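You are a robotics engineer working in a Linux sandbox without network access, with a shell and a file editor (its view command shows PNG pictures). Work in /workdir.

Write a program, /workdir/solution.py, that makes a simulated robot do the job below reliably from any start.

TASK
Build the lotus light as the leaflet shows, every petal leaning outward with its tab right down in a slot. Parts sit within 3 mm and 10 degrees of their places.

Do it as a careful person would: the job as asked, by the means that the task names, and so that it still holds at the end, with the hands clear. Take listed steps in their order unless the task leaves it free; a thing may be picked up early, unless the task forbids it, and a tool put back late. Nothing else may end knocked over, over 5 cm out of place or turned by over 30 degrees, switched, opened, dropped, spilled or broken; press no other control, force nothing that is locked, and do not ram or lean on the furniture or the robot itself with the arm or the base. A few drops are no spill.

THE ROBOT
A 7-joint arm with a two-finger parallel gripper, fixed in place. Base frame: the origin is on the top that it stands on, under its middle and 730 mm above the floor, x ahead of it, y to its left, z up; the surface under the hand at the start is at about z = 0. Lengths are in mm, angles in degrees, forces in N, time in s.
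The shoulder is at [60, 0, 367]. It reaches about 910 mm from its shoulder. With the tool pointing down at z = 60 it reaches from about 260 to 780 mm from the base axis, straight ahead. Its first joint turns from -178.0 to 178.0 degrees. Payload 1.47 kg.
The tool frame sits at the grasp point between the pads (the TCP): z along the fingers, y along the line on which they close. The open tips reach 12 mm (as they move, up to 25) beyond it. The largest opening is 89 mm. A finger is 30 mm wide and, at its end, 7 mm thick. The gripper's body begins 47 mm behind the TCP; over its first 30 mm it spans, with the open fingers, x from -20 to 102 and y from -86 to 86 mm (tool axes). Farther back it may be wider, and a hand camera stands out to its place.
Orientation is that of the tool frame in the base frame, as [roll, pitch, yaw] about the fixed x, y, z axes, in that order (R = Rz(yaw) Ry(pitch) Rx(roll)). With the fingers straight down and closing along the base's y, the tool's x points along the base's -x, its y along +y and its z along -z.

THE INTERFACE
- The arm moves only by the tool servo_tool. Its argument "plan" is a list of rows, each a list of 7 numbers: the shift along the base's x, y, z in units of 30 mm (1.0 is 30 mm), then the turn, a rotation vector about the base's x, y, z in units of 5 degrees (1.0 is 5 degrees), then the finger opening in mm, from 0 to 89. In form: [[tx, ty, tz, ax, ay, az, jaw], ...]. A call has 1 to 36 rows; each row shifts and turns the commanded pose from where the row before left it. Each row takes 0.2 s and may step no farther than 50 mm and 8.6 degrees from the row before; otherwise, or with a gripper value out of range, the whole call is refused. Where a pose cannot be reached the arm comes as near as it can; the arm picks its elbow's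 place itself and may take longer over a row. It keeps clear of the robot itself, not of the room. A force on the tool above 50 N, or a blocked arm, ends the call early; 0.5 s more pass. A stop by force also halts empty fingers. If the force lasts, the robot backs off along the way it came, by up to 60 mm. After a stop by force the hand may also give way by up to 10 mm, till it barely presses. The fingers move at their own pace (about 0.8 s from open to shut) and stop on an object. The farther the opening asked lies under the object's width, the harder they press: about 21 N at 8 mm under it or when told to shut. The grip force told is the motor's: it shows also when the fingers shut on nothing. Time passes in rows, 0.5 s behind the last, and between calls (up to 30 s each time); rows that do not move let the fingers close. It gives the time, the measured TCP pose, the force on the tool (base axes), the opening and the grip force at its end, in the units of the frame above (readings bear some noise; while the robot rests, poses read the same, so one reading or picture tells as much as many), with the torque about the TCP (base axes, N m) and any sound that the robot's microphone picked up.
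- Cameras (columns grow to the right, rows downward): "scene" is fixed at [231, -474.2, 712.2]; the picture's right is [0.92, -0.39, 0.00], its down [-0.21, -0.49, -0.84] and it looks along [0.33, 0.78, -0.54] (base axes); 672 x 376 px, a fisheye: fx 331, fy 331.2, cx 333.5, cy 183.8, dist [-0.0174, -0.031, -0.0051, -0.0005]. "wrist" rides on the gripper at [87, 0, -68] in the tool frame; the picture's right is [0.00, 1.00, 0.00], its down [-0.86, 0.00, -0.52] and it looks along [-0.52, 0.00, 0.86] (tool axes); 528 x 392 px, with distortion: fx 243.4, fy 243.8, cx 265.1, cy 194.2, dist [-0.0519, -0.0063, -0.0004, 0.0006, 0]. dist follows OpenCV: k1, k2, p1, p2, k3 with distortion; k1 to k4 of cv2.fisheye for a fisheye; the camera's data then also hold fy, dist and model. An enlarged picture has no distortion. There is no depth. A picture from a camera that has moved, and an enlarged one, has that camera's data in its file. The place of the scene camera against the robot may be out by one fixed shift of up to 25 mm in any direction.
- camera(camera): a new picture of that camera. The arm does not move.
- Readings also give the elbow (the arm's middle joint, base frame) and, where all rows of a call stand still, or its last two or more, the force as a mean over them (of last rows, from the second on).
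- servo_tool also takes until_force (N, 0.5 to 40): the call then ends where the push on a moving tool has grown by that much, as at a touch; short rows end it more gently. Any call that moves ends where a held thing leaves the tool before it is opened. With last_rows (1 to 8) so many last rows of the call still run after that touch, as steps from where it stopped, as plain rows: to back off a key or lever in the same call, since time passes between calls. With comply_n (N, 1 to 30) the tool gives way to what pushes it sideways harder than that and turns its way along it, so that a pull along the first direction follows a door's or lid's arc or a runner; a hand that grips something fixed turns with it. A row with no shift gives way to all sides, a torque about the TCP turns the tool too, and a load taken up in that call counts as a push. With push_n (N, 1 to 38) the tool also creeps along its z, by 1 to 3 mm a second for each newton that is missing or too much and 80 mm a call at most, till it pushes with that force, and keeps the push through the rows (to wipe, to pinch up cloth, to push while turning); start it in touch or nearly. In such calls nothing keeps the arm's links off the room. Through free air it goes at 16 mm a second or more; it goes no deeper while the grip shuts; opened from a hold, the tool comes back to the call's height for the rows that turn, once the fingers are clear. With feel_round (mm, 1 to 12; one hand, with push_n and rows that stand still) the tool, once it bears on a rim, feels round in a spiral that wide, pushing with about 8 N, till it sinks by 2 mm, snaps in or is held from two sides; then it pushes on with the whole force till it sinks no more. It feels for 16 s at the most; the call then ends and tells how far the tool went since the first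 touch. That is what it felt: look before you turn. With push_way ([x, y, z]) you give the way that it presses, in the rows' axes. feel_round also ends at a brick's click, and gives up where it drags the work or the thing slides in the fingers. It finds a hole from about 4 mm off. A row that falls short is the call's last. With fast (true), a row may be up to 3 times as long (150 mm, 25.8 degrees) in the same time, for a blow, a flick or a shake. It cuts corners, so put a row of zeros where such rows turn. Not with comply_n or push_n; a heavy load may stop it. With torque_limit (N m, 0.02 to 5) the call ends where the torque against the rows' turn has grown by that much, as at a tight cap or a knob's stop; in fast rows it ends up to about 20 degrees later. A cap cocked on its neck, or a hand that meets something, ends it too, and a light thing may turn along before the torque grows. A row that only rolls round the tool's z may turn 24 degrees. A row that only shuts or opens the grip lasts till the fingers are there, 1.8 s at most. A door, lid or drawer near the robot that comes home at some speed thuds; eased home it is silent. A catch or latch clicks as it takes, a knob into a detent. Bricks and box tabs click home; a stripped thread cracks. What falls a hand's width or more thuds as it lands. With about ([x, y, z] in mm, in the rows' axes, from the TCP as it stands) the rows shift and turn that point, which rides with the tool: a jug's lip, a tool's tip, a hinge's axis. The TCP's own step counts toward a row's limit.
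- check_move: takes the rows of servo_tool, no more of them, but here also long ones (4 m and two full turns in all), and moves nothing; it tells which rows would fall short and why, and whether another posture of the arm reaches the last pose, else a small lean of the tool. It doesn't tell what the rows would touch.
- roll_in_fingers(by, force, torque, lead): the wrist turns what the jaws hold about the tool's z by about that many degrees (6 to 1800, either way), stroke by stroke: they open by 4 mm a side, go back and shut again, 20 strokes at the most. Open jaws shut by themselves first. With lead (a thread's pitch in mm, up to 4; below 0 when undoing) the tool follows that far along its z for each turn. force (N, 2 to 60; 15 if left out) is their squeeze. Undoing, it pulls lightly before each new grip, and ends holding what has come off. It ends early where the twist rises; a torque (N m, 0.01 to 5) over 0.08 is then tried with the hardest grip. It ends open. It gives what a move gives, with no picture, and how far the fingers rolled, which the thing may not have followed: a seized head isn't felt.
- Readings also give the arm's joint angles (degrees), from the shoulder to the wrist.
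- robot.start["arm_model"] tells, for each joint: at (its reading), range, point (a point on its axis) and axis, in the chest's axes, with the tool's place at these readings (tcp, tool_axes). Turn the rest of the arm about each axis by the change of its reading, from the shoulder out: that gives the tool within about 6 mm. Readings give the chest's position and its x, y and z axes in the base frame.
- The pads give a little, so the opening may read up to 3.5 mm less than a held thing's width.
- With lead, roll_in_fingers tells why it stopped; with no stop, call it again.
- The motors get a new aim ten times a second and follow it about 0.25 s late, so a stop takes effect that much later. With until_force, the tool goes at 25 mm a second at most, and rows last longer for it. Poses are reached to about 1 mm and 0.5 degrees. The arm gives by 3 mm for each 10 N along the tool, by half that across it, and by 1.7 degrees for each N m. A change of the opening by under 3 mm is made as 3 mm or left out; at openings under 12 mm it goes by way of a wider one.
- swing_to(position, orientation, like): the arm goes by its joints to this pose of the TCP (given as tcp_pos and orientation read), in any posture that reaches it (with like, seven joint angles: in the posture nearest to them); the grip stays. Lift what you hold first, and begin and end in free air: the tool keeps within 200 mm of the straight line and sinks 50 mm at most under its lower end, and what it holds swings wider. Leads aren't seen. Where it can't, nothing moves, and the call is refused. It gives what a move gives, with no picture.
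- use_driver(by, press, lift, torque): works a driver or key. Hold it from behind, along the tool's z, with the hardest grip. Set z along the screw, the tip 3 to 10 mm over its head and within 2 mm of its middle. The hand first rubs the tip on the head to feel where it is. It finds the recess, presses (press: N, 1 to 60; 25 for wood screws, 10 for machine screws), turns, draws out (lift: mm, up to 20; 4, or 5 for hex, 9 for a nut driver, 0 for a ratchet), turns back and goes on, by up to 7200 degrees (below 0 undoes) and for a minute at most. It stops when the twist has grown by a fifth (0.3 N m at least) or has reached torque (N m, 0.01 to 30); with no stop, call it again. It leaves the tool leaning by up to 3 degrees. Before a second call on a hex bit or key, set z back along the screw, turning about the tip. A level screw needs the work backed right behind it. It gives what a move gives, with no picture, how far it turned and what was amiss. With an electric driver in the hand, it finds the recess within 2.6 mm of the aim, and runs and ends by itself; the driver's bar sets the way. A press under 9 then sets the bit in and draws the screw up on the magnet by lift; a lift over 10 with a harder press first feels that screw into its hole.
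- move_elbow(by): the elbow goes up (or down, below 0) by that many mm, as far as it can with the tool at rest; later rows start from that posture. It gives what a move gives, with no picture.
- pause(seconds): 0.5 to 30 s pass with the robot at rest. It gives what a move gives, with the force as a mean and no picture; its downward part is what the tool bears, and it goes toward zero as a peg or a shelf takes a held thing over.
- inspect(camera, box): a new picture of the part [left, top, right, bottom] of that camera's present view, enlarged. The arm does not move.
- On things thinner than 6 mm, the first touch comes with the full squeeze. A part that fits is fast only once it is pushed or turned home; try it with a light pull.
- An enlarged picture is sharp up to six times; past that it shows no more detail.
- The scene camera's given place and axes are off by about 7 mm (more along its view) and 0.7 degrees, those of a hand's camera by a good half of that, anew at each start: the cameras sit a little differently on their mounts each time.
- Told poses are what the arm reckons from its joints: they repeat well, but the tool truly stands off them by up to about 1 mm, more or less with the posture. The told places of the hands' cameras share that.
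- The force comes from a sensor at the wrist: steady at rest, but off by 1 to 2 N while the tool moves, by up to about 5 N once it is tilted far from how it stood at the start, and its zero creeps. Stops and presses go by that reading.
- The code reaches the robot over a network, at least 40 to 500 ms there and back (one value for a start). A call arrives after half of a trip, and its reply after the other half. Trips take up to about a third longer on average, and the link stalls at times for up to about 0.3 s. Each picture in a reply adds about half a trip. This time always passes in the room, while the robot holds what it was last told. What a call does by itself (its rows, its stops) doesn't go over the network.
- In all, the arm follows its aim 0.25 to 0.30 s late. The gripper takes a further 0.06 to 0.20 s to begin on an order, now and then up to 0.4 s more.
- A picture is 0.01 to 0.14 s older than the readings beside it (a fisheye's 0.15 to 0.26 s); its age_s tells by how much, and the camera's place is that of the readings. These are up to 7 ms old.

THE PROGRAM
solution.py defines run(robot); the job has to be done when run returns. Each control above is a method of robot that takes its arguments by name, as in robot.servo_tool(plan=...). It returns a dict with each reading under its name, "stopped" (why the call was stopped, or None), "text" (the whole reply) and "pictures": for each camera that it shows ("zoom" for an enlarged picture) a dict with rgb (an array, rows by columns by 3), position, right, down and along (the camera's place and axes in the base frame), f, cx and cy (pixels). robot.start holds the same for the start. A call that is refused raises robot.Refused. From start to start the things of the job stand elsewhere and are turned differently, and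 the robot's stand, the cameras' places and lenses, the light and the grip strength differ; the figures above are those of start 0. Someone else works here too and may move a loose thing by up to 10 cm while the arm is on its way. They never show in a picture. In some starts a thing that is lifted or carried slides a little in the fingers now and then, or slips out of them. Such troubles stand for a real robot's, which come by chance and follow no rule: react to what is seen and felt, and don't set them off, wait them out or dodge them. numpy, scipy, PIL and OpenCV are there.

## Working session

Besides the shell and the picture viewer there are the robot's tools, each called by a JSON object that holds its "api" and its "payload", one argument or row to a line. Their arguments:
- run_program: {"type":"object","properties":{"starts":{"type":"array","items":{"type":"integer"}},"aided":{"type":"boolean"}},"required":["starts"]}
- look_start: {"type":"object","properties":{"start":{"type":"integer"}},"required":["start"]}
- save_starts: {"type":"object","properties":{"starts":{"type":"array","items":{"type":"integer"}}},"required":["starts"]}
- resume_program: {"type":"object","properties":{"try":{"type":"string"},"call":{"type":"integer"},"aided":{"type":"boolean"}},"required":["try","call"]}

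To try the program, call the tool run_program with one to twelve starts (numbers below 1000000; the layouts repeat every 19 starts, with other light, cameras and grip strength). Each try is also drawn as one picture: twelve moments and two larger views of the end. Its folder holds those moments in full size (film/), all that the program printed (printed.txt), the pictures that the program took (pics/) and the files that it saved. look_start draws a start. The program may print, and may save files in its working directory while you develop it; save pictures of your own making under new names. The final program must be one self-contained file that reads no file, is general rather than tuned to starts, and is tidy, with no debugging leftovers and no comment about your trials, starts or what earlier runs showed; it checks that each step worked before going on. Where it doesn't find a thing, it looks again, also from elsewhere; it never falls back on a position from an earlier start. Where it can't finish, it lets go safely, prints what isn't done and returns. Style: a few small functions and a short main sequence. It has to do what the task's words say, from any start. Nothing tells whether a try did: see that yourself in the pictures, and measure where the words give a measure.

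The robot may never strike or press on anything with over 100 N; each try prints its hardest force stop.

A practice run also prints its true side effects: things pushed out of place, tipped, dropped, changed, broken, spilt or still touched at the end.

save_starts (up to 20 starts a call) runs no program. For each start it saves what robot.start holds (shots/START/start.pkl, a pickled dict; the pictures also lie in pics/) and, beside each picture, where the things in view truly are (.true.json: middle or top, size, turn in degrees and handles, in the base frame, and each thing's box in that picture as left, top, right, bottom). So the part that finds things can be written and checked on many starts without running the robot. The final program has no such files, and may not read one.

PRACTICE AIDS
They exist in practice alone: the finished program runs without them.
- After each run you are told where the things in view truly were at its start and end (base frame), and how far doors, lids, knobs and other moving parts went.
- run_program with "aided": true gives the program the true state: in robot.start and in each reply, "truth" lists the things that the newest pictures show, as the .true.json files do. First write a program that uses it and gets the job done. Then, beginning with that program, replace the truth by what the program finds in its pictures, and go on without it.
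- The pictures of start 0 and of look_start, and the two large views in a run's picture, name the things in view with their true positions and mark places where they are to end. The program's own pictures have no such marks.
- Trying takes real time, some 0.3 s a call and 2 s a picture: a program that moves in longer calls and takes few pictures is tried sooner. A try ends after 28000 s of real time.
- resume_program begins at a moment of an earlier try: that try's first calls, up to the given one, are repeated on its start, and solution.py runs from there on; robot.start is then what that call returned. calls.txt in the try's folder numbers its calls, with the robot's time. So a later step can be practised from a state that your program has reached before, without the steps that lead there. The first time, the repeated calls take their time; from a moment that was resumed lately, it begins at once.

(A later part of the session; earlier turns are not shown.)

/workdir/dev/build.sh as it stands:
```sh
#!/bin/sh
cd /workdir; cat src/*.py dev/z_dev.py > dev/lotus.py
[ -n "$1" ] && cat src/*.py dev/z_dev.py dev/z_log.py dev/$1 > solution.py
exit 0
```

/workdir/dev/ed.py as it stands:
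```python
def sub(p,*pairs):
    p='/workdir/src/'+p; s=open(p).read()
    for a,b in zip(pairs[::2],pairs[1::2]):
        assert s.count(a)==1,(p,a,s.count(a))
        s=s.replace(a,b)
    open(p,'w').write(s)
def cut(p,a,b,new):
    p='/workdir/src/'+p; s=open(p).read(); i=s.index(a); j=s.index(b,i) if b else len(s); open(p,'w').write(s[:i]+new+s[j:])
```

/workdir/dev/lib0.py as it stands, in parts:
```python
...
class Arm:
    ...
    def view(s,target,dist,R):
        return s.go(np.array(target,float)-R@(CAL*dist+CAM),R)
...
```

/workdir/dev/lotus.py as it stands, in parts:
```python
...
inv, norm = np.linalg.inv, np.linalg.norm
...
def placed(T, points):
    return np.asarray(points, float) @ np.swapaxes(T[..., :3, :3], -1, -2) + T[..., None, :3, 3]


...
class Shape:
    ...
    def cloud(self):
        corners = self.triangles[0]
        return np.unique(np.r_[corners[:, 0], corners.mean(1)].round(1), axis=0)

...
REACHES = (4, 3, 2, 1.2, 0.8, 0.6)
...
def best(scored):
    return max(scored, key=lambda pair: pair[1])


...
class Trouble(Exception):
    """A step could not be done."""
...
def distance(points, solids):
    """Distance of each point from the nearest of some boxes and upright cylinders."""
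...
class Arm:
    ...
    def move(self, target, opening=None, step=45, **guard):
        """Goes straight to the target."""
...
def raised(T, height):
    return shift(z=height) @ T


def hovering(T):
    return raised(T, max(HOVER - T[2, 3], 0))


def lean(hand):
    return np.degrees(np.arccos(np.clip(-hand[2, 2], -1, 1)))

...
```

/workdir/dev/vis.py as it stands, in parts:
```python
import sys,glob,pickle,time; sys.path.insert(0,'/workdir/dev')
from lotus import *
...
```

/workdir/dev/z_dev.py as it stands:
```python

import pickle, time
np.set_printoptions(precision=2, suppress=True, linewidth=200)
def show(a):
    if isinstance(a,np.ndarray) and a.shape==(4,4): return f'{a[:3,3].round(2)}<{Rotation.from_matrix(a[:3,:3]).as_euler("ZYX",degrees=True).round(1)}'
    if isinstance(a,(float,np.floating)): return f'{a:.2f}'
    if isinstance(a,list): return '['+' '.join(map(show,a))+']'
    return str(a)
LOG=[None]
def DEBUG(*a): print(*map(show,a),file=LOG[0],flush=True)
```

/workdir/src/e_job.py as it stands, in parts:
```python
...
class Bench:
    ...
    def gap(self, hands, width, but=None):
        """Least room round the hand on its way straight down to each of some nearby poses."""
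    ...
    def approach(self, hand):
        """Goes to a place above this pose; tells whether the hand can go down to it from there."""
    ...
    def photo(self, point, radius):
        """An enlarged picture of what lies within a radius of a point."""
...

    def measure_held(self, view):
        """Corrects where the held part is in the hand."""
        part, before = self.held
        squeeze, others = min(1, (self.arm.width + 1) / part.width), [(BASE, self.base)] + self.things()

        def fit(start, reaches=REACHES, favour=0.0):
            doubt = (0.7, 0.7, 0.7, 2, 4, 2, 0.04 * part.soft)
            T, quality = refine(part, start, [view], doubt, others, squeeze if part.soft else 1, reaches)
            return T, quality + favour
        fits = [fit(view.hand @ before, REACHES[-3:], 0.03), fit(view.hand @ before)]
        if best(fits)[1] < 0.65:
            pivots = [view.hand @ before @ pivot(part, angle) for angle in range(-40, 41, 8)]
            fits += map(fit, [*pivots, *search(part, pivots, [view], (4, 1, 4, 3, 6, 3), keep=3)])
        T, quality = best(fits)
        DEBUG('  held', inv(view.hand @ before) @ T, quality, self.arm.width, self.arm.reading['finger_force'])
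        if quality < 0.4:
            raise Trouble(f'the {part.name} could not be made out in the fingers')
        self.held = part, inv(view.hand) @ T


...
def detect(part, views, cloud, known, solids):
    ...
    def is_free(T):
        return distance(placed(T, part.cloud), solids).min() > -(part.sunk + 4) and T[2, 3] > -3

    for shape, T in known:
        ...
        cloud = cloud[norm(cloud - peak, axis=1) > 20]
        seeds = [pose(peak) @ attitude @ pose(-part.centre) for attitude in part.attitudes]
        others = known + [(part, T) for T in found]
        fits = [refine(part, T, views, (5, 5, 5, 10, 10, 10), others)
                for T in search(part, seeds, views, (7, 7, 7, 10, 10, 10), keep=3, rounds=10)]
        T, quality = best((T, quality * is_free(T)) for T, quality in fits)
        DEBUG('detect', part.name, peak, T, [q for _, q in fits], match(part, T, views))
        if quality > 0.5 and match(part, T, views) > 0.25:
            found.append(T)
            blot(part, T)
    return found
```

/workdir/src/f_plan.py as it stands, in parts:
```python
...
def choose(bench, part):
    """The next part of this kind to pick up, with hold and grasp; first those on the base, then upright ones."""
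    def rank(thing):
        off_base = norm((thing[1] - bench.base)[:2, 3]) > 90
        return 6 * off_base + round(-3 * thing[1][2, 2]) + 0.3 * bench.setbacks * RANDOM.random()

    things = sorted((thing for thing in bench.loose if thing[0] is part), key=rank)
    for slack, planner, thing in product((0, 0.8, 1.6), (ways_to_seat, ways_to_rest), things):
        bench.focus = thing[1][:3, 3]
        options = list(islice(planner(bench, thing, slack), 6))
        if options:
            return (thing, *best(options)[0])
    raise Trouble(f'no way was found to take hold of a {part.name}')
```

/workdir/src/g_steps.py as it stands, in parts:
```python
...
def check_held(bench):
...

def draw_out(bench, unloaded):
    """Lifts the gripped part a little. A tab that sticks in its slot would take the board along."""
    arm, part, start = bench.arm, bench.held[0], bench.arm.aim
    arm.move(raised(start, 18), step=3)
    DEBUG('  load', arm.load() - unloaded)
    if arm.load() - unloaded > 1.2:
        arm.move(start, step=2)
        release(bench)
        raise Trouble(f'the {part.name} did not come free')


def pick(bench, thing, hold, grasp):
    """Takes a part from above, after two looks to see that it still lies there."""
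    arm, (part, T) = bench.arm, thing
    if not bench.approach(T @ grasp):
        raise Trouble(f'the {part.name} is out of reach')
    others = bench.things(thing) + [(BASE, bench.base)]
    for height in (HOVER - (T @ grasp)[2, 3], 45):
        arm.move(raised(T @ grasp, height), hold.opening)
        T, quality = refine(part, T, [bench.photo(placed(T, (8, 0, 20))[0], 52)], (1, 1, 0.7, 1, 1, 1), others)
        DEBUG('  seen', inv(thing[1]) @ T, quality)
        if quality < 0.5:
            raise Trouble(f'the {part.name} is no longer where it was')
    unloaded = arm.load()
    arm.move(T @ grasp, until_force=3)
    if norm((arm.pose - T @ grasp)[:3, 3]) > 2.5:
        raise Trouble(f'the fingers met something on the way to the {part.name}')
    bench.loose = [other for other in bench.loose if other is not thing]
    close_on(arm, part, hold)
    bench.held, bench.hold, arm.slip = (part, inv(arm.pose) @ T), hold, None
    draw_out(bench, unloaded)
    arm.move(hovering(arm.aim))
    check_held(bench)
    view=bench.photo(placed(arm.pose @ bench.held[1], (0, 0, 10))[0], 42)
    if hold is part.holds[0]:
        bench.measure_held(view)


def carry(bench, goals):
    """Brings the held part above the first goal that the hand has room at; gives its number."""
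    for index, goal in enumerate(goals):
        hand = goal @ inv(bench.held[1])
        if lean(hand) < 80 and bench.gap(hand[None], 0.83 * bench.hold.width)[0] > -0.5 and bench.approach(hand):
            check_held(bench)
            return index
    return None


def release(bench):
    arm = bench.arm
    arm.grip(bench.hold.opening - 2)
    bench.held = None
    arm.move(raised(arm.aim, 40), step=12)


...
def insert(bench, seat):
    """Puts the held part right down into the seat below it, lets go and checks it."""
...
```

```bash
cd /workdir; grep -n "" runs/029_start3/log.txt | grep -v "detect\|photo\|survey" | awk -F: '$1>255 && $1<420' | cut -c1-200; echo; grep -n "" runs/029_start4/log.txt | grep -v "detect\|survey" | awk -F: '$1>570 && $1<745' | cut -c1-200
```

```text
256:  held [ 0.15 -0.05 -0.15]<[ 0.  0. -0.] 0.87 48.10 2.60
257:  base [ 0.25  0.18 -0.13]<[0. 0. 0.] 0.97
258:  foot [-0.25  0.01  2.4 ]<[-0.1  0.1  0.1] [0.50 -0.10 0.20]
259:  grip 46.42 48.10 2.70
261:  held [-0.59  0.04  0.59]<[-0.1  1.1 -0. ] 0.85 48.10 2.70
262:  base [ 0.02 -0.18  0.08]<[-0.  0.  0.] 0.96
263:  foot [-1.4   0.05 -3.29]<[-0.2  1.1  0. ] [0.30 -0.20 0.20]
264:  move 488.70 short by [-0.1  -0.44  1.25] stopped in row 4: the force on the tool changed by as much as was aske []
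265:  home [ 0.28  0.25 -0.23]<[-0.2  0.1 -0. ] [0.50 0.60 0.50] 48.10 3.00
267:  base [-0.27  0.06  0.19]<[-0.1  0.  -0. ] 0.96
268:  sits pink petal [ 0.27 -0.01  0.75]<[-0.   3.2 -0.1] 0.86
269:PICK pink petal [ 93.97 341.56  18.28]<[49.4 50.  25.3] hold 2 [-12.   0.  16.]<[ 0. 20.  0.] lean 36.09 35.70
270:  reach True [ 54.  23.  -4. 111.   0.  82. 150.]
272:  seen [ 0.55 -0.72 -0.53]<[-0.5  0.3 -0.2] 0.86
274:  seen [ 0.53 -1.41 -0.47]<[-1.1 -0.7 -0.5] 0.85
275:  move 519.20 short by [ 0.43  0.35 12.54] stopped in row 2: the force on the tool changed by as much as was aske []
276:!! Looking again: the fingers met something on the way to the pink petal.
296:PICK pink petal [ 96.01 344.39  16.09]<[46.4 49.5 20. ] hold 3 [-12.    -0.    21.99]<[ 0. 40.  0.] lean 27.37 51.20
297:  reach True [ 46.  14.  -4. 123.  14.  68. 123.]
299:  seen [1.07 1.11 0.03]<[-0.9  0.2 -0.3] 0.80
301:  seen [1.35 1.12 0.31]<[-1.8  0.  -1.3] 0.75
302:  move 568.20 short by [ 0.38  0.28 15.75] stopped in row 1: the force on the tool changed by as much as was aske []
303:!! Looking again: the fingers met something on the way to the pink petal.
323:PICK pink petal [ 96.87 344.17  15.93]<[43.5 51.1 15.4] hold 3 [-12.    -0.    21.99]<[ 0. 40.  0.] lean 24.96 67.21
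324:  reach True [ 44.  13.  -1. 124.  11.  67. 126.]
326:  seen [ 0.88  0.81 -0.17]<[-0.9  0.1 -0.6] 0.81
328:  seen [0.97 1.07 0.15]<[-1.5 -0.  -1.5] 0.78
329:  move 616.10 short by [ 0.1  -0.31 15.45] stopped in row 1: the force on the tool changed by as much as was aske []
330:!! Looking again: the fingers met something on the way to the pink petal.
350:PICK pink petal [ 96.93 343.79  15.  ]<[41.5 51.3 13.8] hold 3 [-12.    -0.    21.99]<[-0. 50.  0.] lean 22.58 82.47
351:  reach True [ 41.   7.  -1. 132.  18.  58. 120.]
353:  seen [0.87 1.94 0.2 ]<[-1.  -0.3 -0.2] 0.81
355:  seen [0.66 1.73 0.92]<[-1.1 -0.8 -0.4] 0.79
356:  move 663.60 short by [-0.09 -0.21  8.97] stopped in row 1: the force on the tool changed by as much as was aske []
357:!! Looking again: the fingers met something on the way to the pink petal.
377:PICK pink petal [ 96.87 346.1   16.18]<[41.3 51.2 14. ] hold 0 [ 0.   0.  18.5]<[180.  50.   0.] lean 8.97 98.90
378:  reach True [ 69.   6. -19. 134.  12.  47. -35.]
380:  seen [ 0.7  -0.73 -0.92]<[-0.3  0.7  0.2] 0.85
382:  seen [ 0.41 -1.1  -0.26]<[-0.9  1.3 -0.2] 0.92
383:  move 707.10 short by [-0.38 -0.52  1.21] stopped in row 2: the force on the tool changed by as much as was aske []
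384:  move 708.60 short by [1.5 0.9 1.5]  []
385:  closed 48.40 3.60 [1.50 1.00 3.00]
386:  load 0.42
387:  grip 46.42 48.10 2.60
389:  held [-0.29 -3.14  0.27]<[4.4 0.6 0.3] 0.79 48.10 2.60
390:place pink petal -50.86 False None
391:SWING False [  57.   26.  -51.  118. -153.  -44.   69.] [ 33. -10.  -2. 135. -72.   2.  19.] [ 33. -10.  -2. 135. -72.   2.  19.] None
392:SWING False [  44.    8.  -25.  126. -112.  -21.   43.] [ 33. -10.  -2. 135. -72.   2.  19.] [ 33. -10.  -2. 135. -72.   2.  19.] None
393:  reach True [  57.   26.  -52.  118. -152.  -45.   68.]
394:  grip 46.42 48.10 2.20
400:PICK pink petal [36.04 90.24 15.45]<[62.3 51.3  1.6] hold 0 [-12.    0.   15.5]<[ 0. 25.  0.] lean 26.29 101.50
401:  reach True [ 26.  29.  10. 112. 144. -56. -46.]
403:  seen [ 0.09  0.62 -0.5 ]<[-0.5  0.7 -0.4] 0.83
405:  seen [ 0.21 -0.07 -0.39]<[-0.6  0.5 -0.5] 0.84
406:  closed 48.10 2.50 [0.20 0.50 2.90]
407:  load 0.13
408:  grip 46.42 48.10 2.20
410:  held [-1.43 -0.22  0.39]<[0.4 0.4 0.1] 0.86 48.10 2.20
411:place pink petal 25.64 True None
412:  reach True [ 25.  29.  11. 112. 144. -57. -42.]
413:  grip 46.42 48.10 2.30
419:PICK pink petal [32.48 90.07 15.47]<[58.5 51.7  0.8] hold 0 [-12.    0.   15.5]<[0. 5. 0.] lean 46.68 104.37

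571:photo 131 944.70 [180.  201.6 190.4]<[-27.5   0.7 180. ]
572:  base [-1.45 -0.62 -0.  ]<[-0.4 -0.  -0. ] 0.75
573:  grip 46.42 47.70 2.20
574:photo 132 947.10 [179.4 200.5  99.5]<[-27.6   0.6 179.9]
575:  held [ 2.61 -0.57 -1.45]<[-0.9 -4.7 -1.8] 0.93 47.70 2.20
576:  base [0.31 0.49 0.01]<[ 0.1 -0.   0. ] 0.95
577:  foot [ 3.27 -0.42 12.52]<[-0.8 -4.8 -1.6] [0.20 0.20 0.40]
578:  grip 46.42 47.70 2.40
579:photo 133 949.10 [178.4 202.6  88.9]<[-26.6  -4.1 178.2]
580:  held [-0.11  0.14 -0.1 ]<[-0.2  0.   0. ] 0.87 47.70 2.40
581:  base [-0.1  0.1  0. ]<[ 0.1 -0.   0. ] 0.98
582:  foot [ 0.03 -0.33  2.68]<[-0.3 -0.   0. ] [-0.40 0.30 0.00]
583:  grip 46.42 47.70 2.70
584:photo 134 951.60 [177.7 202.3  82.2]<[-26.6  -4.1 178.2]
585:  held [-0.85 -0.13  0.99]<[-0.1  1.8 -0.4] 0.83 47.70 2.70
586:  base [0. 0. 0.]<[-0.  0. -0.] 0
587:  base [0.97 1.01 0.18]<[ 0.7 -0.  -0. ] 0.39
588:!! Looking again: the base is no longer where it was.
589:SWING False [ 11. -18.  43. 138. -79.  18. -71.] [ -28.  -21.   80.  145. -155.  -42. -122.] [ -28.  -21.   80.  145. -155.  -42. -122.] None
590:SWING False [ 11. -18.  43. 138. -79.  18. -71.] [  -8.  -20.   61.  142. -115.  -12.  -99.] [  -8.  -20.   61.  142. -115.  -12.  -99.] None
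591:photo 135 963.00 [254.7 267.5 328.1]<[  79.    15.  -179.8]
592:photo 136 965.40 [167.  241.5 328.3]<[134.4  14.9 179.9]
593:photo 137 968.80 [219.3 167.4 343.2]<[-170.7   -0.1 -179.9]
594:  base [ 0.62  0.18 -0.25]<[ 0.2  0.  -0. ] 0.62
595:  sits tea light [-0.47 -1.13 -0.42]<[-0.3  0.6 -0.9] 0.72
596:  sits pink petal [0.19 0.36 0.02]<[-0.9  1.7  0.5] 0.73
597:  sits pink petal [ 0.68  1.13 -0.29]<[-1.1  1.8  0.3] 0.65
598:  sits pink petal [ 0.48 -0.14  0.23]<[0.1 2.3 0.3] 0.74
599:  sits pink petal [ 0.36  0.12 -0.02]<[-0.2  2.1  0.3] 0.79
600:  sits white petal [ 0.58 -0.81  0.52]<[-0.   1.4 -0.5] 0.74
601:  sits white petal [-0.46 -0.58 -0.29]<[-0.9  1.9  0.5] 0.68
602:  sits white petal [ 0.27  0.79 -0.39]<[-0.2  1.3  0.2] 0.66
603:  sits white petal [0.5  0.25 0.81]<[0.  2.1 0.2] 0.74
604:  sits white petal [ 0.8  -0.5   0.42]<[ 0.   2.1 -0. ] 0.74
607:SWING False [ -32.  -21.   82.  145. -153.  -43. -126.] [  48.  -10.    2.  135.  -77.   17. -134.] [  48.  -10.    2.  135.  -77.   17. -134.] None
608:SWING False [   9.  -16.   41.  140. -115.  -13. -130.] [  48.  -10.    2.  135.  -77.   17. -134.] [  48.  -10.    2.  135.  -77.   17. -134.] None
609:  reach True [ -31.  -21.   81.  145. -153.  -43. -125.]
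610:  grip 46.42 47.70 1.90
611:place pink petal -2.31 True 0
612:photo 138 980.30 [178.9 202.5 189.8]<[-25.9  -2.3 178.1]
613:  base [-0.25 -0.79  0.23]<[-0.2  0.   0. ] 0.72
614:  grip 46.42 47.70 2.70
615:photo 139 982.80 [179.1 201.2  99.4]<[-26.3  -2.4 177.7]
616:  held [ 0.56 -0.44 -0.55]<[-1.8 -1.4 -2.2] 0.93 47.70 2.70
617:  base [-0.03  0.31  0.02]<[0. 0. 0.] 0.97
618:  foot [ 0.32  0.09 13.24]<[-2.  -1.3 -2. ] [0.30 0.40 0.50]
619:  grip 46.42 47.70 2.60
620:photo 140 984.70 [179.2 203.4  88.3]<[-24.4  -3.8 175.7]
621:  held [-0.04  0.12 -0.01]<[-0.5 -0.1 -0.3] 0.86 47.70 2.60
622:  base [0.03 0.15 0.01]<[ 0.1 -0.   0. ] 0.93
623:  foot [-0.32 -0.19  2.49]<[-0.7  0.1 -0.4] [0.10 0.10 0.10]
624:  grip 46.42 47.70 2.10
625:photo 141 987.30 [179.4 203.5  82. ]<[-23.9  -3.6 175.2]
626:  held [ 0.11 -0.08  0.13]<[ 0.2 -0.1 -0. ] 0.84 47.70 2.10
627:  base [0.15 0.14 0.01]<[-0. -0.  0.] 0.54
628:  base [1.06 0.87 0.63]<[ 0.9 -0.1  0. ] 0.36
629:!! Looking again: the base is no longer where it was.
630:SWING False [  7. -19.  47. 137. -80.  17. -72.] [ -37.  -22.   88.  143. -155.  -44. -124.] [ -37.  -22.   88.  143. -155.  -44. -124.] None
631:SWING False [  7. -19.  47. 137. -80.  17. -72.] [ -16.  -21.   69.  139. -118.  -15.  -97.] [ -16.  -21.   69.  139. -118.  -15.  -97.] None
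632:photo 142 998.80 [255.1 267.3 328.4]<[ 79.2  15.  179.8]
633:photo 143 1001.20 [167.4 241.2 327.9]<[ 134.2   15.2 -179.9]
634:photo 144 1004.50 [219.6 167.7 343.8]<[-170.9    0.1 -179.8]
635:  base [ 0.36  0.23 -0.27]<[ 0.2  0.  -0. ] 0.58
636:  sits tea light [-0.36 -1.3  -0.79]<[-0.2  0.4 -0.8] 0.70
637:  sits pink petal [ 0.01  0.02 -0.52]<[-0.9  1.8  0.5] 0.70
638:  sits pink petal [ 0.7   0.88 -0.36]<[-0.9  1.8  0.1] 0.65
639:  sits pink petal [ 0.23 -0.01  0.35]<[-0.3  3.2  0.2] 0.71
640:  sits pink petal [ 0.64 -0.23 -0.61]<[-0.3  2.1  0. ] 0.79
641:  sits white petal [ 0.64 -0.8   0.12]<[-0.3  1.4 -0.3] 0.73
642:  sits white petal [-0.7  -0.79 -0.68]<[-1.1  2.1  0.5] 0.67
643:  sits white petal [ 0.19  1.06 -1.09]<[-0.2  1.1  0.3] 0.67
644:  sits white petal [0.74 0.36 0.34]<[0.3 1.9 0.3] 0.73
645:  sits white petal [ 1.2  -0.55 -0.08]<[-0.3  2.   0.1] 0.73
648:place pink petal -3.81 True None
649:  reach True [ -27.   13.   16.  138.   53.   68. -156.]
650:  grip 46.42 47.70 2.60
651:photo 145 1026.50 [424.3 241.4 328.6]<[ 79.3  15.  180. ]
652:photo 146 1029.10 [336.9 215.1 328.5]<[ 134.4   15.2 -180. ]
653:photo 147 1032.20 [307.9 128.9 327.8]<[-170.9   14.9  179.9]
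662:PICK pink petal [  7.4  -28.96  25.66]<[-36.6   1.8  -0.1] hold 0 [-8.5  0.  12.5]<[0. 0. 0.] lean 1.78 98.60
663:  reach True [  42.  -17.   -7.  159.   -2.   39. -150.]
664:photo 148 1040.80 [306.1 183.  189.6]<[-172.3   -1.8 -179.9]
665:  seen [ 0.98 -1.65  0.02]<[-0.   0.3 -0.2] 0.90
666:photo 149 1042.70 [307.6 182.  109.4]<[-172.4   -2.4 -179.7]
667:  seen [ 1.68 -1.06 -0.09]<[-0.1  0.3 -0.2] 0.90
668:  closed 55.60 20.40 [0.70 0.10 1.50]
669:  closed 55.60 21.20 [0.40 0.40 0.80]
670:  closed 55.60 20.70 [0.20 0.20 0.90]
671:  load 0.37
672:  grip 46.42 55.60 20.30
673:photo 150 1075.20 [307.1 181.8 189.6]<[-172.3   -2.  -179.7]
674:  held [-1.17 -0.28  0.68]<[0.7 1.7 0.2] 0.83 55.60 20.30
675:SWING False [ -29.  -18.   75.  147. -150.  -42. -129.] [   7.  -17.   34.  153.  -77.   -1. -139.] [   7.  -17.   34.  153.  -77.   -1. -139.] None
676:SWING False [ -11.  -18.   55.  150. -113.  -22. -134.] [   7.  -17.   34.  153.  -77.   -1. -139.] [   7.  -17.   34.  153.  -77.   -1. -139.] None
677:  reach True [ -30.  -19.   76.  147. -150.  -42. -130.]
678:  grip 46.42 55.60 20.80
679:place pink petal 1.76 True 0
680:photo 151 1084.00 [176.3 202.5 189.9]<[-28.8   1.9 179.9]
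681:  base [-1.77 -0.17  0.05]<[-0.4 -0.   0. ] 0.74
682:  grip 46.42 55.60 20.70
683:photo 152 1086.50 [176.5 201.2  91.4]<[ -28.8    1.9 -179.9]
684:  held [ 0.2  -0.02  0.04]<[-0.1 -0.2 -0. ] 0.88 55.60 20.70
685:  base [0.84 0.2  0.  ]<[-0.1 -0.   0. ] 0.95
686:  foot [-0.46  0.89 13.94]<[ 0.  -0.4 -0.1] [-0.50 0.50 0.00]
687:  grip 46.42 55.60 20.50
688:photo 153 1088.60 [176.3 202.3  79.6]<[-28.7   1.5 179.9]
689:  held [-0.02 -0.01 -0.02]<[-0.4  0.4 -0.4] 0.69 55.60 20.50
690:  base [-0.37  0.31  0.  ]<[ 0.2 -0.   0. ] 0.89
691:  foot [-0.44 -0.4   2.22]<[-0.5  0.4 -0.2] [-0.10 0.20 0.20]
692:  grip 46.42 55.60 20.80
693:photo 154 1091.10 [175.7 201.9  73.2]<[-28.2   1.9 179.5]
694:  held [15.29  0.04 -8.53]<[ -0.2 -28.7   0.2] 0.53 55.60 20.80
695:  base [-0.33  0.45  0.06]<[0.2 0.  0. ] 0.66
696:  foot [ 21.74   0.14 -11.15]<[ -0.5 -28.7   0.4] [0.00 0.40 0.10]
697:  move 1094.90 short by [ 4.61 -1.53 -2.79]  [out of reach, approached as far as the arm can: row 2 (row 2: the arm would meet the robot's body; short by 2.0 mm and 5.0 degrees)]
698:  grip 46.42 55.60 20.80
699:photo 155 1094.90 [174.  203.5  80.4]<[-28.3  -6.9 179.6]
700:  held [-9.37  0.1  14.12]<[-0.  28.2 -0. ] 0.75 55.60 20.80
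701:  base [-0. -0.  0.]<[ 0.  0. -0.] 0
702:  base [1.26 0.75 0.83]<[0.8 0.  0. ] 0.41
703:!! Looking again: the base is no longer where it was.
704:  move 1097.50 short by [ 2.37 -1.92 -1.8 ]  []
705:SWING False [ 14. -21.  42. 139. -78.  18. -71.] [ -24.  -26.   78.  147. -151.  -42. -121.] [ -24.  -26.   78.  147. -151.  -42. -121.] None
706:SWING False [ 14. -21.  42. 139. -78.  18. -71.] [  -6.  -24.   61.  144. -111.  -13.  -99.] [  -6.  -24.   61.  144. -111.  -13.  -99.] None
707:photo 156 1106.40 [253.6 266.8 328. ]<[ 79.4  15.  180. ]
708:photo 157 1108.80 [165.8 240.6 328.2]<[ 134.3   15.  -179.9]
709:photo 158 1112.20 [217.9 167.4 343.6]<[-171.     0.  -179.8]
710:  base [ 0.62  0.03 -0.22]<[ 0.3  0.  -0. ] 0.60
711:  sits tea light [-0.31 -1.18 -0.28]<[-0.3  0.2 -0.8] 0.69
712:  sits pink petal [0.09 0.43 0.09]<[-0.9  1.8  0.6] 0.71
713:  sits pink petal [ 0.72  1.48 -0.3 ]<[-1.2  1.9  0.6] 0.64
714:  sits pink petal [0.25 0.22 0.58]<[-0.4  2.9  0.5] 0.70
715:  sits white petal [ 0.71 -0.52  0.75]<[-0.3  1.4 -0.4] 0.75
716:  sits white petal [-0.7  -0.44 -0.48]<[-1.3  2.3  0.7] 0.67
717:  sits white petal [ 0.3   0.99 -0.43]<[-0.3  1.3  0.4] 0.66
718:  sits white petal [0.69 0.24 0.91]<[0.4 1.8 0.5] 0.73
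719:  sits white petal [ 0.73 -0.5   0.52]<[0.5 2.2 0.2] 0.71
721:  reach True [  39.  -20.   -2.  162.   -3.   36. -150.]
722:  grip 46.42 55.60 21.10
723:place pink petal 1.43 True 0
724:photo 159 1116.20 [302.6 180.5 189.9]<[-171.4    1.5 -179.9]
725:  base [ 3.06  0.01 -0.18]<[ 1.2 -0.  -0. ] 0.63
726:  grip 46.42 55.60 20.80
727:photo 160 1118.70 [304.1 183.6  91.8]<[-170.4    1.4 -179.9]
728:  held [-0.19 -0.16  0.34]<[ 0.4  0.6 -0.1] 0.85 55.60 20.80
729:  base [-0.68 -1.24  0.01]<[-0.7 -0.  -0. ] 0.96
730:  foot [-0.32  1.45 14.52]<[ 1.1  0.5 -0.1] [0.00 0.40 0.00]
731:  grip 46.42 55.60 20.00
732:photo 161 1120.70 [303.8 181.6  80. ]<[-171.4    1.8  179.8]
733:  held [-0.01 -0.12 -0.18]<[ 0.1 -0.1 -0.1] 0.69 55.60 20.00
734:  base [ 0.27 -0.14  0.02]<[-0.1 -0.  -0. ] 0.97
735:  foot [-0.65 -0.04  2.41]<[0.2 0.1 0.1] [0.00 0.20 0.20]
736:  grip 46.42 55.60 20.30
737:photo 162 1123.20 [304.5 181.1  73.2]<[-171.4    1.7  179.8]
738:  held [16.33  0.18 -9.4 ]<[ -0.7 -31.6   0.1] 0.56 55.60 20.30
739:  base [-0.01 -0.3   0.03]<[-0.2 -0.  -0. ] 0.55
740:  base [-0.37 -0.95  0.93]<[0.2 0.  0. ] 0.34
741:!! Looking again: the base is no longer where it was.
742:photo 163 1130.70 [256.8 267.9 328.4]<[ 78.9  14.9 179.9]
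743:photo 164 1133.10 [169.5 242.9 328.2]<[ 134.2   14.9 -179.8]
744:photo 165 1136.50 [221.2 169.2 343.3]<[-171.     0.1 -180. ]
```

```bash
cd /workdir/dev; cat > /tmp/e1.py <<'EOF'
import sys; sys.path.insert(0,'/workdir/dev')
from ed import *
sub('e_job.py',
'''        return distance(placed(T, part.cloud), solids).min() > -(part.sunk + 4) and T[2, 3] > -3
''','''        apart = all(norm(placed(T, part.centre) - placed(U, kind.centre)) > 12 for kind, U in others)
        return apart and distance(placed(T, part.cloud), solids).min() > -(part.sunk + 4) and T[2, 3] > -3

    def grounded(T):
        sunk = -distance(placed(T, part.cloud[part.cloud[:, 2] > -0.1]), solids).min()
        return raised(T, sunk if 0 < sunk < 5 else 0)
''',
'            found.append(T)\n','            found.append(grounded(T))\n',
'''    def measure_held(self, view):
        """Corrects where the held part is in the hand."""
''','''    def measure_held(self, view=None):
        """Corrects where the held part is in the hand; without a view, from a close look at it alone."""
''',
'''        fits = [fit(view.hand @ before, REACHES[-3:], 0.03), fit(view.hand @ before)]
        if best(fits)[1] < 0.65:
''','''        alone, view = not view, view or self.photo(placed(self.arm.pose @ before, (0, 0, 10))[0], 42)
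        fits = [fit(view.hand @ before, REACHES[-3:], 0.03), fit(view.hand @ before)]
        if alone and best(fits)[1] < 0.65:
''')
sub('f_plan.py','''product((0, 0.8, 1.6), (ways_to_seat''','''product((0, 0.8, 1.6)[bench.setbacks % 2:], (ways_to_seat''')
sub('g_steps.py',
'''    view=bench.photo(placed(arm.pose @ bench.held[1], (0, 0, 10))[0], 42)
    if hold is part.holds[0]:
        bench.measure_held(view)
''','''
''',
'''    arm.move(hovering(arm.aim))
    check_held(bench)
''','''    arm.move(hovering(arm.aim))
    look_at_held(bench)''',
'''def draw_out(''','''def look_at_held(bench):
    """Checks the grip and finds the part in the fingers; tells whether it has stayed as it was."""
    check_held(bench)
    part, before = bench.held
    if bench.hold is part.holds[0]:
        bench.measure_held()
    return norm(placed(before, part.cloud) - placed(bench.held[1], part.cloud), axis=1).max() < 5


def draw_out(''')
cut('g_steps.py','def carry(','def release(','''def carry(bench, goals):
    """Brings the held part above the first goal that the hand has room at; gives its number."""
    for index, goal in enumerate(goals):
        hand = goal @ inv(bench.held[1])
        if lean(hand) < 80 and bench.gap(hand[None], 0.83 * bench.hold.width)[0] > -0.5 and bench.approach(hand):
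            if not look_at_held(bench):
                raise Trouble(f'the {bench.held[0].name} has slid in the fingers')
            return index
    return None


''')
EOF
python /tmp/e1.py; ./build.sh z_full.py; sed -n '/^def look_at_held/,/^def release/p' ../src/g_steps.py
```

```text
def look_at_held(bench):
    """Checks the grip and finds the part in the fingers; tells whether it has stayed as it was."""
    check_held(bench)
    part, before = bench.held
    if bench.hold is part.holds[0]:
        bench.measure_held()
    return norm(placed(before, part.cloud) - placed(bench.held[1], part.cloud), axis=1).max() < 5


def draw_out(bench, unloaded):
    """Lifts the gripped part a little. A tab that sticks in its slot would take the board along."""
    arm, part, start = bench.arm, bench.held[0], bench.arm.aim
    arm.move(raised(start, 18), step=3)
    DEBUG('  load', arm.load() - unloaded)
    if arm.load() - unloaded > 1.2:
        arm.move(start, step=2)
        release(bench)
        raise Trouble(f'the {part.name} did not come free')


def pick(bench, thing, hold, grasp):
    """Takes a part from above, after two looks to see that it still lies there."""
    arm, (part, T) = bench.arm, thing
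    if not bench.approach(T @ grasp):
        raise Trouble(f'the {part.name} is out of reach')
    others = bench.things(thing) + [(BASE, bench.base)]
    for height in (HOVER - (T @ grasp)[2, 3], 45):
        arm.move(raised(T @ grasp, height), hold.opening)
        T, quality = refine(part, T, [bench.photo(placed(T, (8, 0, 20))[0], 52)], (1, 1, 0.7, 1, 1, 1), others)
        DEBUG('  seen', inv(thing[1]) @ T, quality)
        if quality < 0.5:
            raise Trouble(f'the {part.name} is no longer where it was')
    unloaded = arm.load()
    arm.move(T @ grasp, until_force=3)
    if norm((arm.pose - T @ grasp)[:3, 3]) > 2.5:
        raise Trouble(f'the fingers met something on the way to the {part.name}')
    bench.loose = [other for other in bench.loose if other is not thing]
    close_on(arm, part, hold)
    bench.held, bench.hold, arm.slip = (part, inv(arm.pose) @ T), hold, None
    draw_out(bench, unloaded)
    arm.move(hovering(arm.aim))
    look_at_held(bench)


def carry(bench, goals):
    """Brings the held part above the first goal that the hand has room at; gives its number."""
    for index, goal in enumerate(goals):
        hand = goal @ inv(bench.held[1])
        if lean(hand) < 80 and bench.gap(hand[None], 0.83 * bench.hold.width)[0] > -0.5 and bench.approach(hand):
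            if not look_at_held(bench):
                raise Trouble(f'the {bench.held[0].name} has slid in the fingers')
            return index
    return None


def release(bench):
```

{"api": "run_program", "payload": {
  "starts": [5,6,7,8,10,11]
}}

```text
start 5: the program ran to its end; ended at 1363 s after 976 calls; force stops 0; side effects: none; picture: runs/030_start5/film.png
truly, at the start (base frame, mm): electric tea light middle [426.0, -413.0, 25.0], turned 12.0 degrees; pink lotus petal middle [224.0, -3.0, 40.0], turned -90.0 degrees; pink lotus petal middle [326.0, -19.0, 17.0], turned 62.0 degrees; pink lotus petal middle [404.0, -3.0, 40.0], turned -90.0 degrees; pink lotus petal middle [269.0, -113.0, 40.0], turned -90.0 degrees; pink lotus petal middle [359.0, -113.0, 40.0], turned -90.0 degrees; white lotus petal middle [224.0, -690.0, 45.0], turned -90.0 degrees; white lotus petal middle [314.0, -690.0, 45.0], turned -90.0 degrees; white lotus petal middle [475.0, -659.0, 8.0], turned 155.0 degrees; white lotus petal middle [269.0, -590.0, 45.0], turned -90.0 degrees; white lotus petal middle [359.0, -590.0, 45.0], turned -90.0 degrees; lotus leaflet middle [594.0, -344.0, 133.0], turned -90.0 degrees; lotus project board middle [324.0, -350.0, 11.0], turned -90.0 degrees; lotus base middle [289.0, -350.0, 16.0], turned -90.0 degrees
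truly, at the end (base frame, mm): electric tea light middle [289.0, -344.0, 37.0], turned 69.0 degrees; pink lotus petal middle [367.0, -235.0, 10.0], turned 58.0 degrees; pink lotus petal middle [269.0, -271.0, 44.0], turned 105.0 degrees; pink lotus petal middle [268.0, -167.0, 10.0], turned 59.0 degrees; pink lotus petal middle [213.0, -340.0, 44.0], turned 177.0 degrees; pink lotus petal middle [262.0, -415.0, 44.0], turned -111.0 degrees; white lotus petal middle [300.0, -386.0, 49.0], turned -75.0 degrees; white lotus petal middle [253.0, -368.0, 49.0], turned -147.0 degrees; white lotus petal middle [255.0, -317.0, 49.0], turned 141.0 degrees; white lotus petal middle [331.0, -346.0, 49.0], turned -3.0 degrees; white lotus petal middle [304.0, -304.0, 49.0], turned 69.0 degrees; lotus base middle [288.0, -344.0, 16.0], turned -93.0 degrees; lotus project board middle [324.0, -350.0, 11.0], turned -90.0 degrees; lotus leaflet middle [594.0, -344.0, 133.0], turned -90.0 degrees
Looking again: the white petal is out of reach.
Looking again: the white petal is out of reach.
Looking again: the white petal is out of reach.
Looking again: the base is no longer where it was.
Looking again: the base is no longer where it was.
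Looking again: the pink petal does not sit right.
Looking again: the base is no longer where it was.
Looking again: the base is no longer where it was.
Looking again: the base is no longer where it was.
Looking again: the base is no longer where it was.
Not in place: pink petal, pink petal, white petal.

start 6: the program ran to its end; ended at 695 s after 612 calls; force stops 0; side effects: none; picture: runs/030_start6/film.png
truly, at the start (base frame, mm): electric tea light middle [450.0, -116.0, 25.0], turned -98.0 degrees; pink lotus petal middle [180.0, 312.0, 10.0], turned 147.0 degrees; pink lotus petal middle [314.0, 297.0, 40.0], turned -90.0 degrees; pink lotus petal middle [404.0, 297.0, 40.0], turned -90.0 degrees; pink lotus petal middle [269.0, 187.0, 40.0], turned -90.0 degrees; pink lotus petal middle [359.0, 187.0, 40.0], turned -90.0 degrees; white lotus petal middle [224.0, -390.0, 45.0], turned -90.0 degrees; white lotus petal middle [314.0, -390.0, 45.0], turned -90.0 degrees; white lotus petal middle [404.0, -390.0, 45.0], turned -90.0 degrees; white lotus petal middle [269.0, -290.0, 45.0], turned -90.0 degrees; white lotus petal middle [359.0, -290.0, 45.0], turned -90.0 degrees; lotus leaflet middle [596.0, -53.0, 133.0], turned -91.0 degrees; lotus project board middle [324.0, -50.0, 11.0], turned -90.0 degrees; lotus base middle [289.0, -50.0, 16.0], turned -90.0 degrees
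truly, at the end (base frame, mm): electric tea light middle [288.0, -51.0, 37.0], turned -16.0 degrees; pink lotus petal middle [212.0, -52.0, 44.0], turned -179.0 degrees; pink lotus petal middle [349.0, -6.0, 44.0], turned 37.0 degrees; pink lotus petal middle [264.0, 20.0, 44.0], turned 109.0 degrees; pink lotus petal middle [350.0, -95.0, 44.0], turned -35.0 degrees; pink lotus petal middle [266.0, -124.0, 44.0], turned -107.0 degrees; white lotus petal middle [331.0, -51.0, 49.0], turned 1.0 degrees; white lotus petal middle [301.0, -10.0, 49.0], turned 73.0 degrees; white lotus petal middle [253.0, -27.0, 49.0], turned 145.0 degrees; white lotus petal middle [302.0, -91.0, 50.0], turned -71.0 degrees; white lotus petal middle [255.0, -77.0, 50.0], turned -143.0 degrees; lotus base middle [288.0, -51.0, 16.0], turned -89.0 degrees; lotus project board middle [324.0, -51.0, 11.0], turned -90.0 degrees; lotus leaflet middle [596.0, -53.0, 133.0], turned -91.0 degrees
Looking again: the pink petal does not sit right.
The lotus light is built.

start 7: the program ran to its end; ended at 743 s after 537 calls; force stops 0; side effects: none; picture: runs/030_start7/film.png
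truly, at the start (base frame, mm): electric tea light middle [408.0, -151.0, 25.0], turned 72.0 degrees; pink lotus petal middle [172.0, 356.0, 14.0], turned 23.0 degrees; pink lotus petal middle [314.0, 347.0, 40.0], turned -90.0 degrees; pink lotus petal middle [404.0, 347.0, 40.0], turned -90.0 degrees; pink lotus petal middle [269.0, 237.0, 40.0], turned -90.0 degrees; pink lotus petal middle [359.0, 237.0, 40.0], turned -90.0 degrees; white lotus petal middle [224.0, -340.0, 45.0], turned -90.0 degrees; white lotus petal middle [314.0, -340.0, 45.0], turned -90.0 degrees; white lotus petal middle [469.0, -325.0, 10.0], turned 14.0 degrees; white lotus petal middle [269.0, -240.0, 45.0], turned -90.0 degrees; white lotus petal middle [359.0, -240.0, 45.0], turned -90.0 degrees; lotus base middle [289.0, 0.0, 16.0], turned -90.0 degrees; lotus project board middle [324.0, 0.0, 11.0], turned -90.0 degrees
truly, at the end (base frame, mm): electric tea light middle [289.0, 0.0, 37.0], turned 150.0 degrees; pink lotus petal middle [213.0, -1.0, 44.0], turned -180.0 degrees; pink lotus petal middle [350.0, -45.0, 44.0], turned -36.0 degrees; pink lotus petal middle [266.0, -73.0, 44.0], turned -108.0 degrees; pink lotus petal middle [350.0, 45.0, 44.0], turned 36.0 degrees; pink lotus petal middle [265.0, 72.0, 44.0], turned 108.0 degrees; white lotus petal middle [332.0, 0.0, 49.0], turned 0.0 degrees; white lotus petal middle [302.0, -41.0, 49.0], turned -72.0 degrees; white lotus petal middle [254.0, -26.0, 49.0], turned -144.0 degrees; white lotus petal middle [302.0, 41.0, 49.0], turned 72.0 degrees; white lotus petal middle [254.0, 25.0, 49.0], turned 144.0 degrees; lotus base middle [289.0, 0.0, 16.0], turned -90.0 degrees; lotus project board middle [325.0, 0.0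, 11.0], turned -90.0 degrees; lotus leaflet middle [597.0, -32.0, 133.0], turned -92.0 degrees
The lotus light is built.

start 8: the program ran to its end; ended at 1047 s after 714 calls; force stops 0; side effects: none; picture: runs/030_start8/film.png
truly, at the start (base frame, mm): electric tea light middle [455.0, 83.0, 25.0], turned 92.0 degrees; pink lotus petal middle [157.0, 519.0, 7.0], turned 80.0 degrees; pink lotus petal middle [314.0, 497.0, 40.0], turned -90.0 degrees; pink lotus petal middle [404.0, 497.0, 40.0], turned -90.0 degrees; pink lotus petal middle [276.0, 402.0, 22.0], turned 30.0 degrees; pink lotus petal middle [359.0, 387.0, 40.0], turned -90.0 degrees; white lotus petal middle [224.0, -190.0, 45.0], turned -90.0 degrees; white lotus petal middle [314.0, -190.0, 45.0], turned -90.0 degrees; white lotus petal middle [404.0, -190.0, 45.0], turned -90.0 degrees; white lotus petal middle [269.0, -90.0, 45.0], turned -90.0 degrees; white lotus petal middle [359.0, -90.0, 45.0], turned -90.0 degrees; lotus leaflet middle [595.0, 156.0, 133.0], turned -90.0 degrees; lotus project board middle [324.0, 150.0, 11.0], turned -90.0 degrees; lotus base middle [289.0, 150.0, 16.0], turned -90.0 degrees
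truly, at the end (base frame, mm): electric tea light middle [290.0, 150.0, 37.0], turned 81.0 degrees; pink lotus petal middle [214.0, 150.0, 44.0], turned 180.0 degrees; pink lotus petal middle [266.0, 222.0, 44.0], turned 108.0 degrees; pink lotus petal middle [350.0, 104.0, 44.0], turned -36.0 degrees; pink lotus petal middle [265.0, 78.0, 44.0], turned -108.0 degrees; pink lotus petal middle [351.0, 194.0, 44.0], turned 35.0 degrees; white lotus petal middle [255.0, 125.0, 50.0], turned -144.0 degrees; white lotus petal middle [303.0, 190.0, 49.0], turned 71.0 degrees; white lotus petal middle [255.0, 175.0, 49.0], turned 144.0 degrees; white lotus petal middle [332.0, 149.0, 49.0], turned 0.0 degrees; white lotus petal middle [302.0, 109.0, 49.0], turned -72.0 degrees; lotus base middle [289.0, 150.0, 16.0], turned -90.0 degrees; lotus project board middle [324.0, 150.0, 11.0], turned -90.0 degrees
Looking again: the pink petal is not in the fingers.
Looking again: the base is no longer where it was.
Looking again: the base is no longer where it was.
Looking again: the base is no longer where it was.
The lotus light is built.

start 10: the program ran to its end; ended at 905 s after 661 calls; force stops 0; side effects: none; picture: runs/030_start10/film.png
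truly, at the start (base frame, mm): electric tea light middle [424.0, -468.0, 25.0], turned 98.0 degrees; pink lotus petal middle [209.0, 21.0, 22.0], turned 122.0 degrees; pink lotus petal middle [314.0, -3.0, 40.0], turned -90.0 degrees; pink lotus petal middle [404.0, -3.0, 40.0], turned -90.0 degrees; pink lotus petal middle [269.0, -113.0, 40.0], turned -90.0 degrees; pink lotus petal middle [359.0, -113.0, 40.0], turned -90.0 degrees; white lotus petal middle [224.0, -690.0, 45.0], turned -90.0 degrees; white lotus petal middle [314.0, -690.0, 45.0], turned -90.0 degrees; white lotus petal middle [404.0, -690.0, 45.0], turned -90.0 degrees; white lotus petal middle [269.0, -590.0, 45.0], turned -90.0 degrees; white lotus petal middle [359.0, -590.0, 45.0], turned -90.0 degrees; lotus base middle [289.0, -350.0, 16.0], turned -90.0 degrees; lotus project board middle [324.0, -350.0, 11.0], turned -90.0 degrees
truly, at the end (base frame, mm): electric tea light middle [288.0, -352.0, 37.0], turned 84.0 degrees; pink lotus petal middle [266.0, -279.0, 44.0], turned 107.0 degrees; pink lotus petal middle [263.0, -423.0, 44.0], turned -109.0 degrees; pink lotus petal middle [212.0, -350.0, 44.0], turned 179.0 degrees; pink lotus petal middle [348.0, -398.0, 44.0], turned -37.0 degrees; pink lotus petal middle [351.0, -309.0, 44.0], turned 35.0 degrees; white lotus petal middle [300.0, -392.0, 49.0], turned -73.0 degrees; white lotus petal middle [302.0, -311.0, 49.0], turned 71.0 degrees; white lotus petal middle [254.0, -325.0, 49.0], turned 143.0 degrees; white lotus petal middle [330.0, -352.0, 49.0], turned -1.0 degrees; white lotus petal middle [253.0, -376.0, 49.0], turned -145.0 degrees; lotus base middle [288.0, -351.0, 16.0], turned -91.0 degrees; lotus project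 board middle [324.0, -351.0, 11.0], turned -90.0 degrees
Looking again: the pink petal is not in the fingers.
Looking again: the white petal is out of reach.
Looking again: the white petal is out of reach.
Looking again: the white petal is out of reach.
The lotus light is built.

start 11: the program ran to its end; ended at 664 s after 502 calls; force stops 0; side effects: none; picture: runs/030_start11/film.png
truly, at the start (base frame, mm): electric tea light middle [447.0, -187.0, 25.0], turned 169.0 degrees; pink lotus petal middle [224.0, 197.0, 40.0], turned -90.0 degrees; pink lotus petal middle [314.0, 197.0, 40.0], turned -90.0 degrees; pink lotus petal middle [483.0, 210.0, 8.0], turned 77.0 degrees; pink lotus petal middle [269.0, 87.0, 40.0], turned -90.0 degrees; pink lotus petal middle [359.0, 87.0, 40.0], turned -90.0 degrees; white lotus petal middle [224.0, -490.0, 45.0], turned -90.0 degrees; white lotus petal middle [314.0, -490.0, 45.0], turned -90.0 degrees; white lotus petal middle [459.0, -443.0, 10.0], turned 88.0 degrees; white lotus petal middle [269.0, -390.0, 45.0], turned -90.0 degrees; white lotus petal middle [359.0, -390.0, 45.0], turned -90.0 degrees; lotus base middle [289.0, -150.0, 16.0], turned -90.0 degrees; lotus project board middle [324.0, -150.0, 11.0], turned -90.0 degrees
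truly, at the end (base frame, mm): electric tea light middle [289.0, -150.0, 37.0], turned 158.0 degrees; pink lotus petal middle [350.0, -195.0, 44.0], turned -36.0 degrees; pink lotus petal middle [265.0, -222.0, 44.0], turned -108.0 degrees; pink lotus petal middle [213.0, -150.0, 44.0], turned -180.0 degrees; pink lotus petal middle [350.0, -105.0, 44.0], turned 36.0 degrees; pink lotus petal middle [265.0, -78.0, 44.0], turned 108.0 degrees; white lotus petal middle [331.0, -150.0, 49.0], turned 0.0 degrees; white lotus petal middle [302.0, -109.0, 49.0], turned 72.0 degrees; white lotus petal middle [254.0, -125.0, 49.0], turned 144.0 degrees; white lotus petal middle [302.0, -191.0, 49.0], turned -71.0 degrees; white lotus petal middle [254.0, -176.0, 49.0], turned -144.0 degrees; lotus base middle [289.0, -150.0, 16.0], turned -90.0 degrees; lotus project board middle [324.0, -150.0, 11.0], turned -90.0 degrees; lotus leaflet middle [596.0, -134.0, 133.0], turned -90.0 degrees
The lotus light is built.
```

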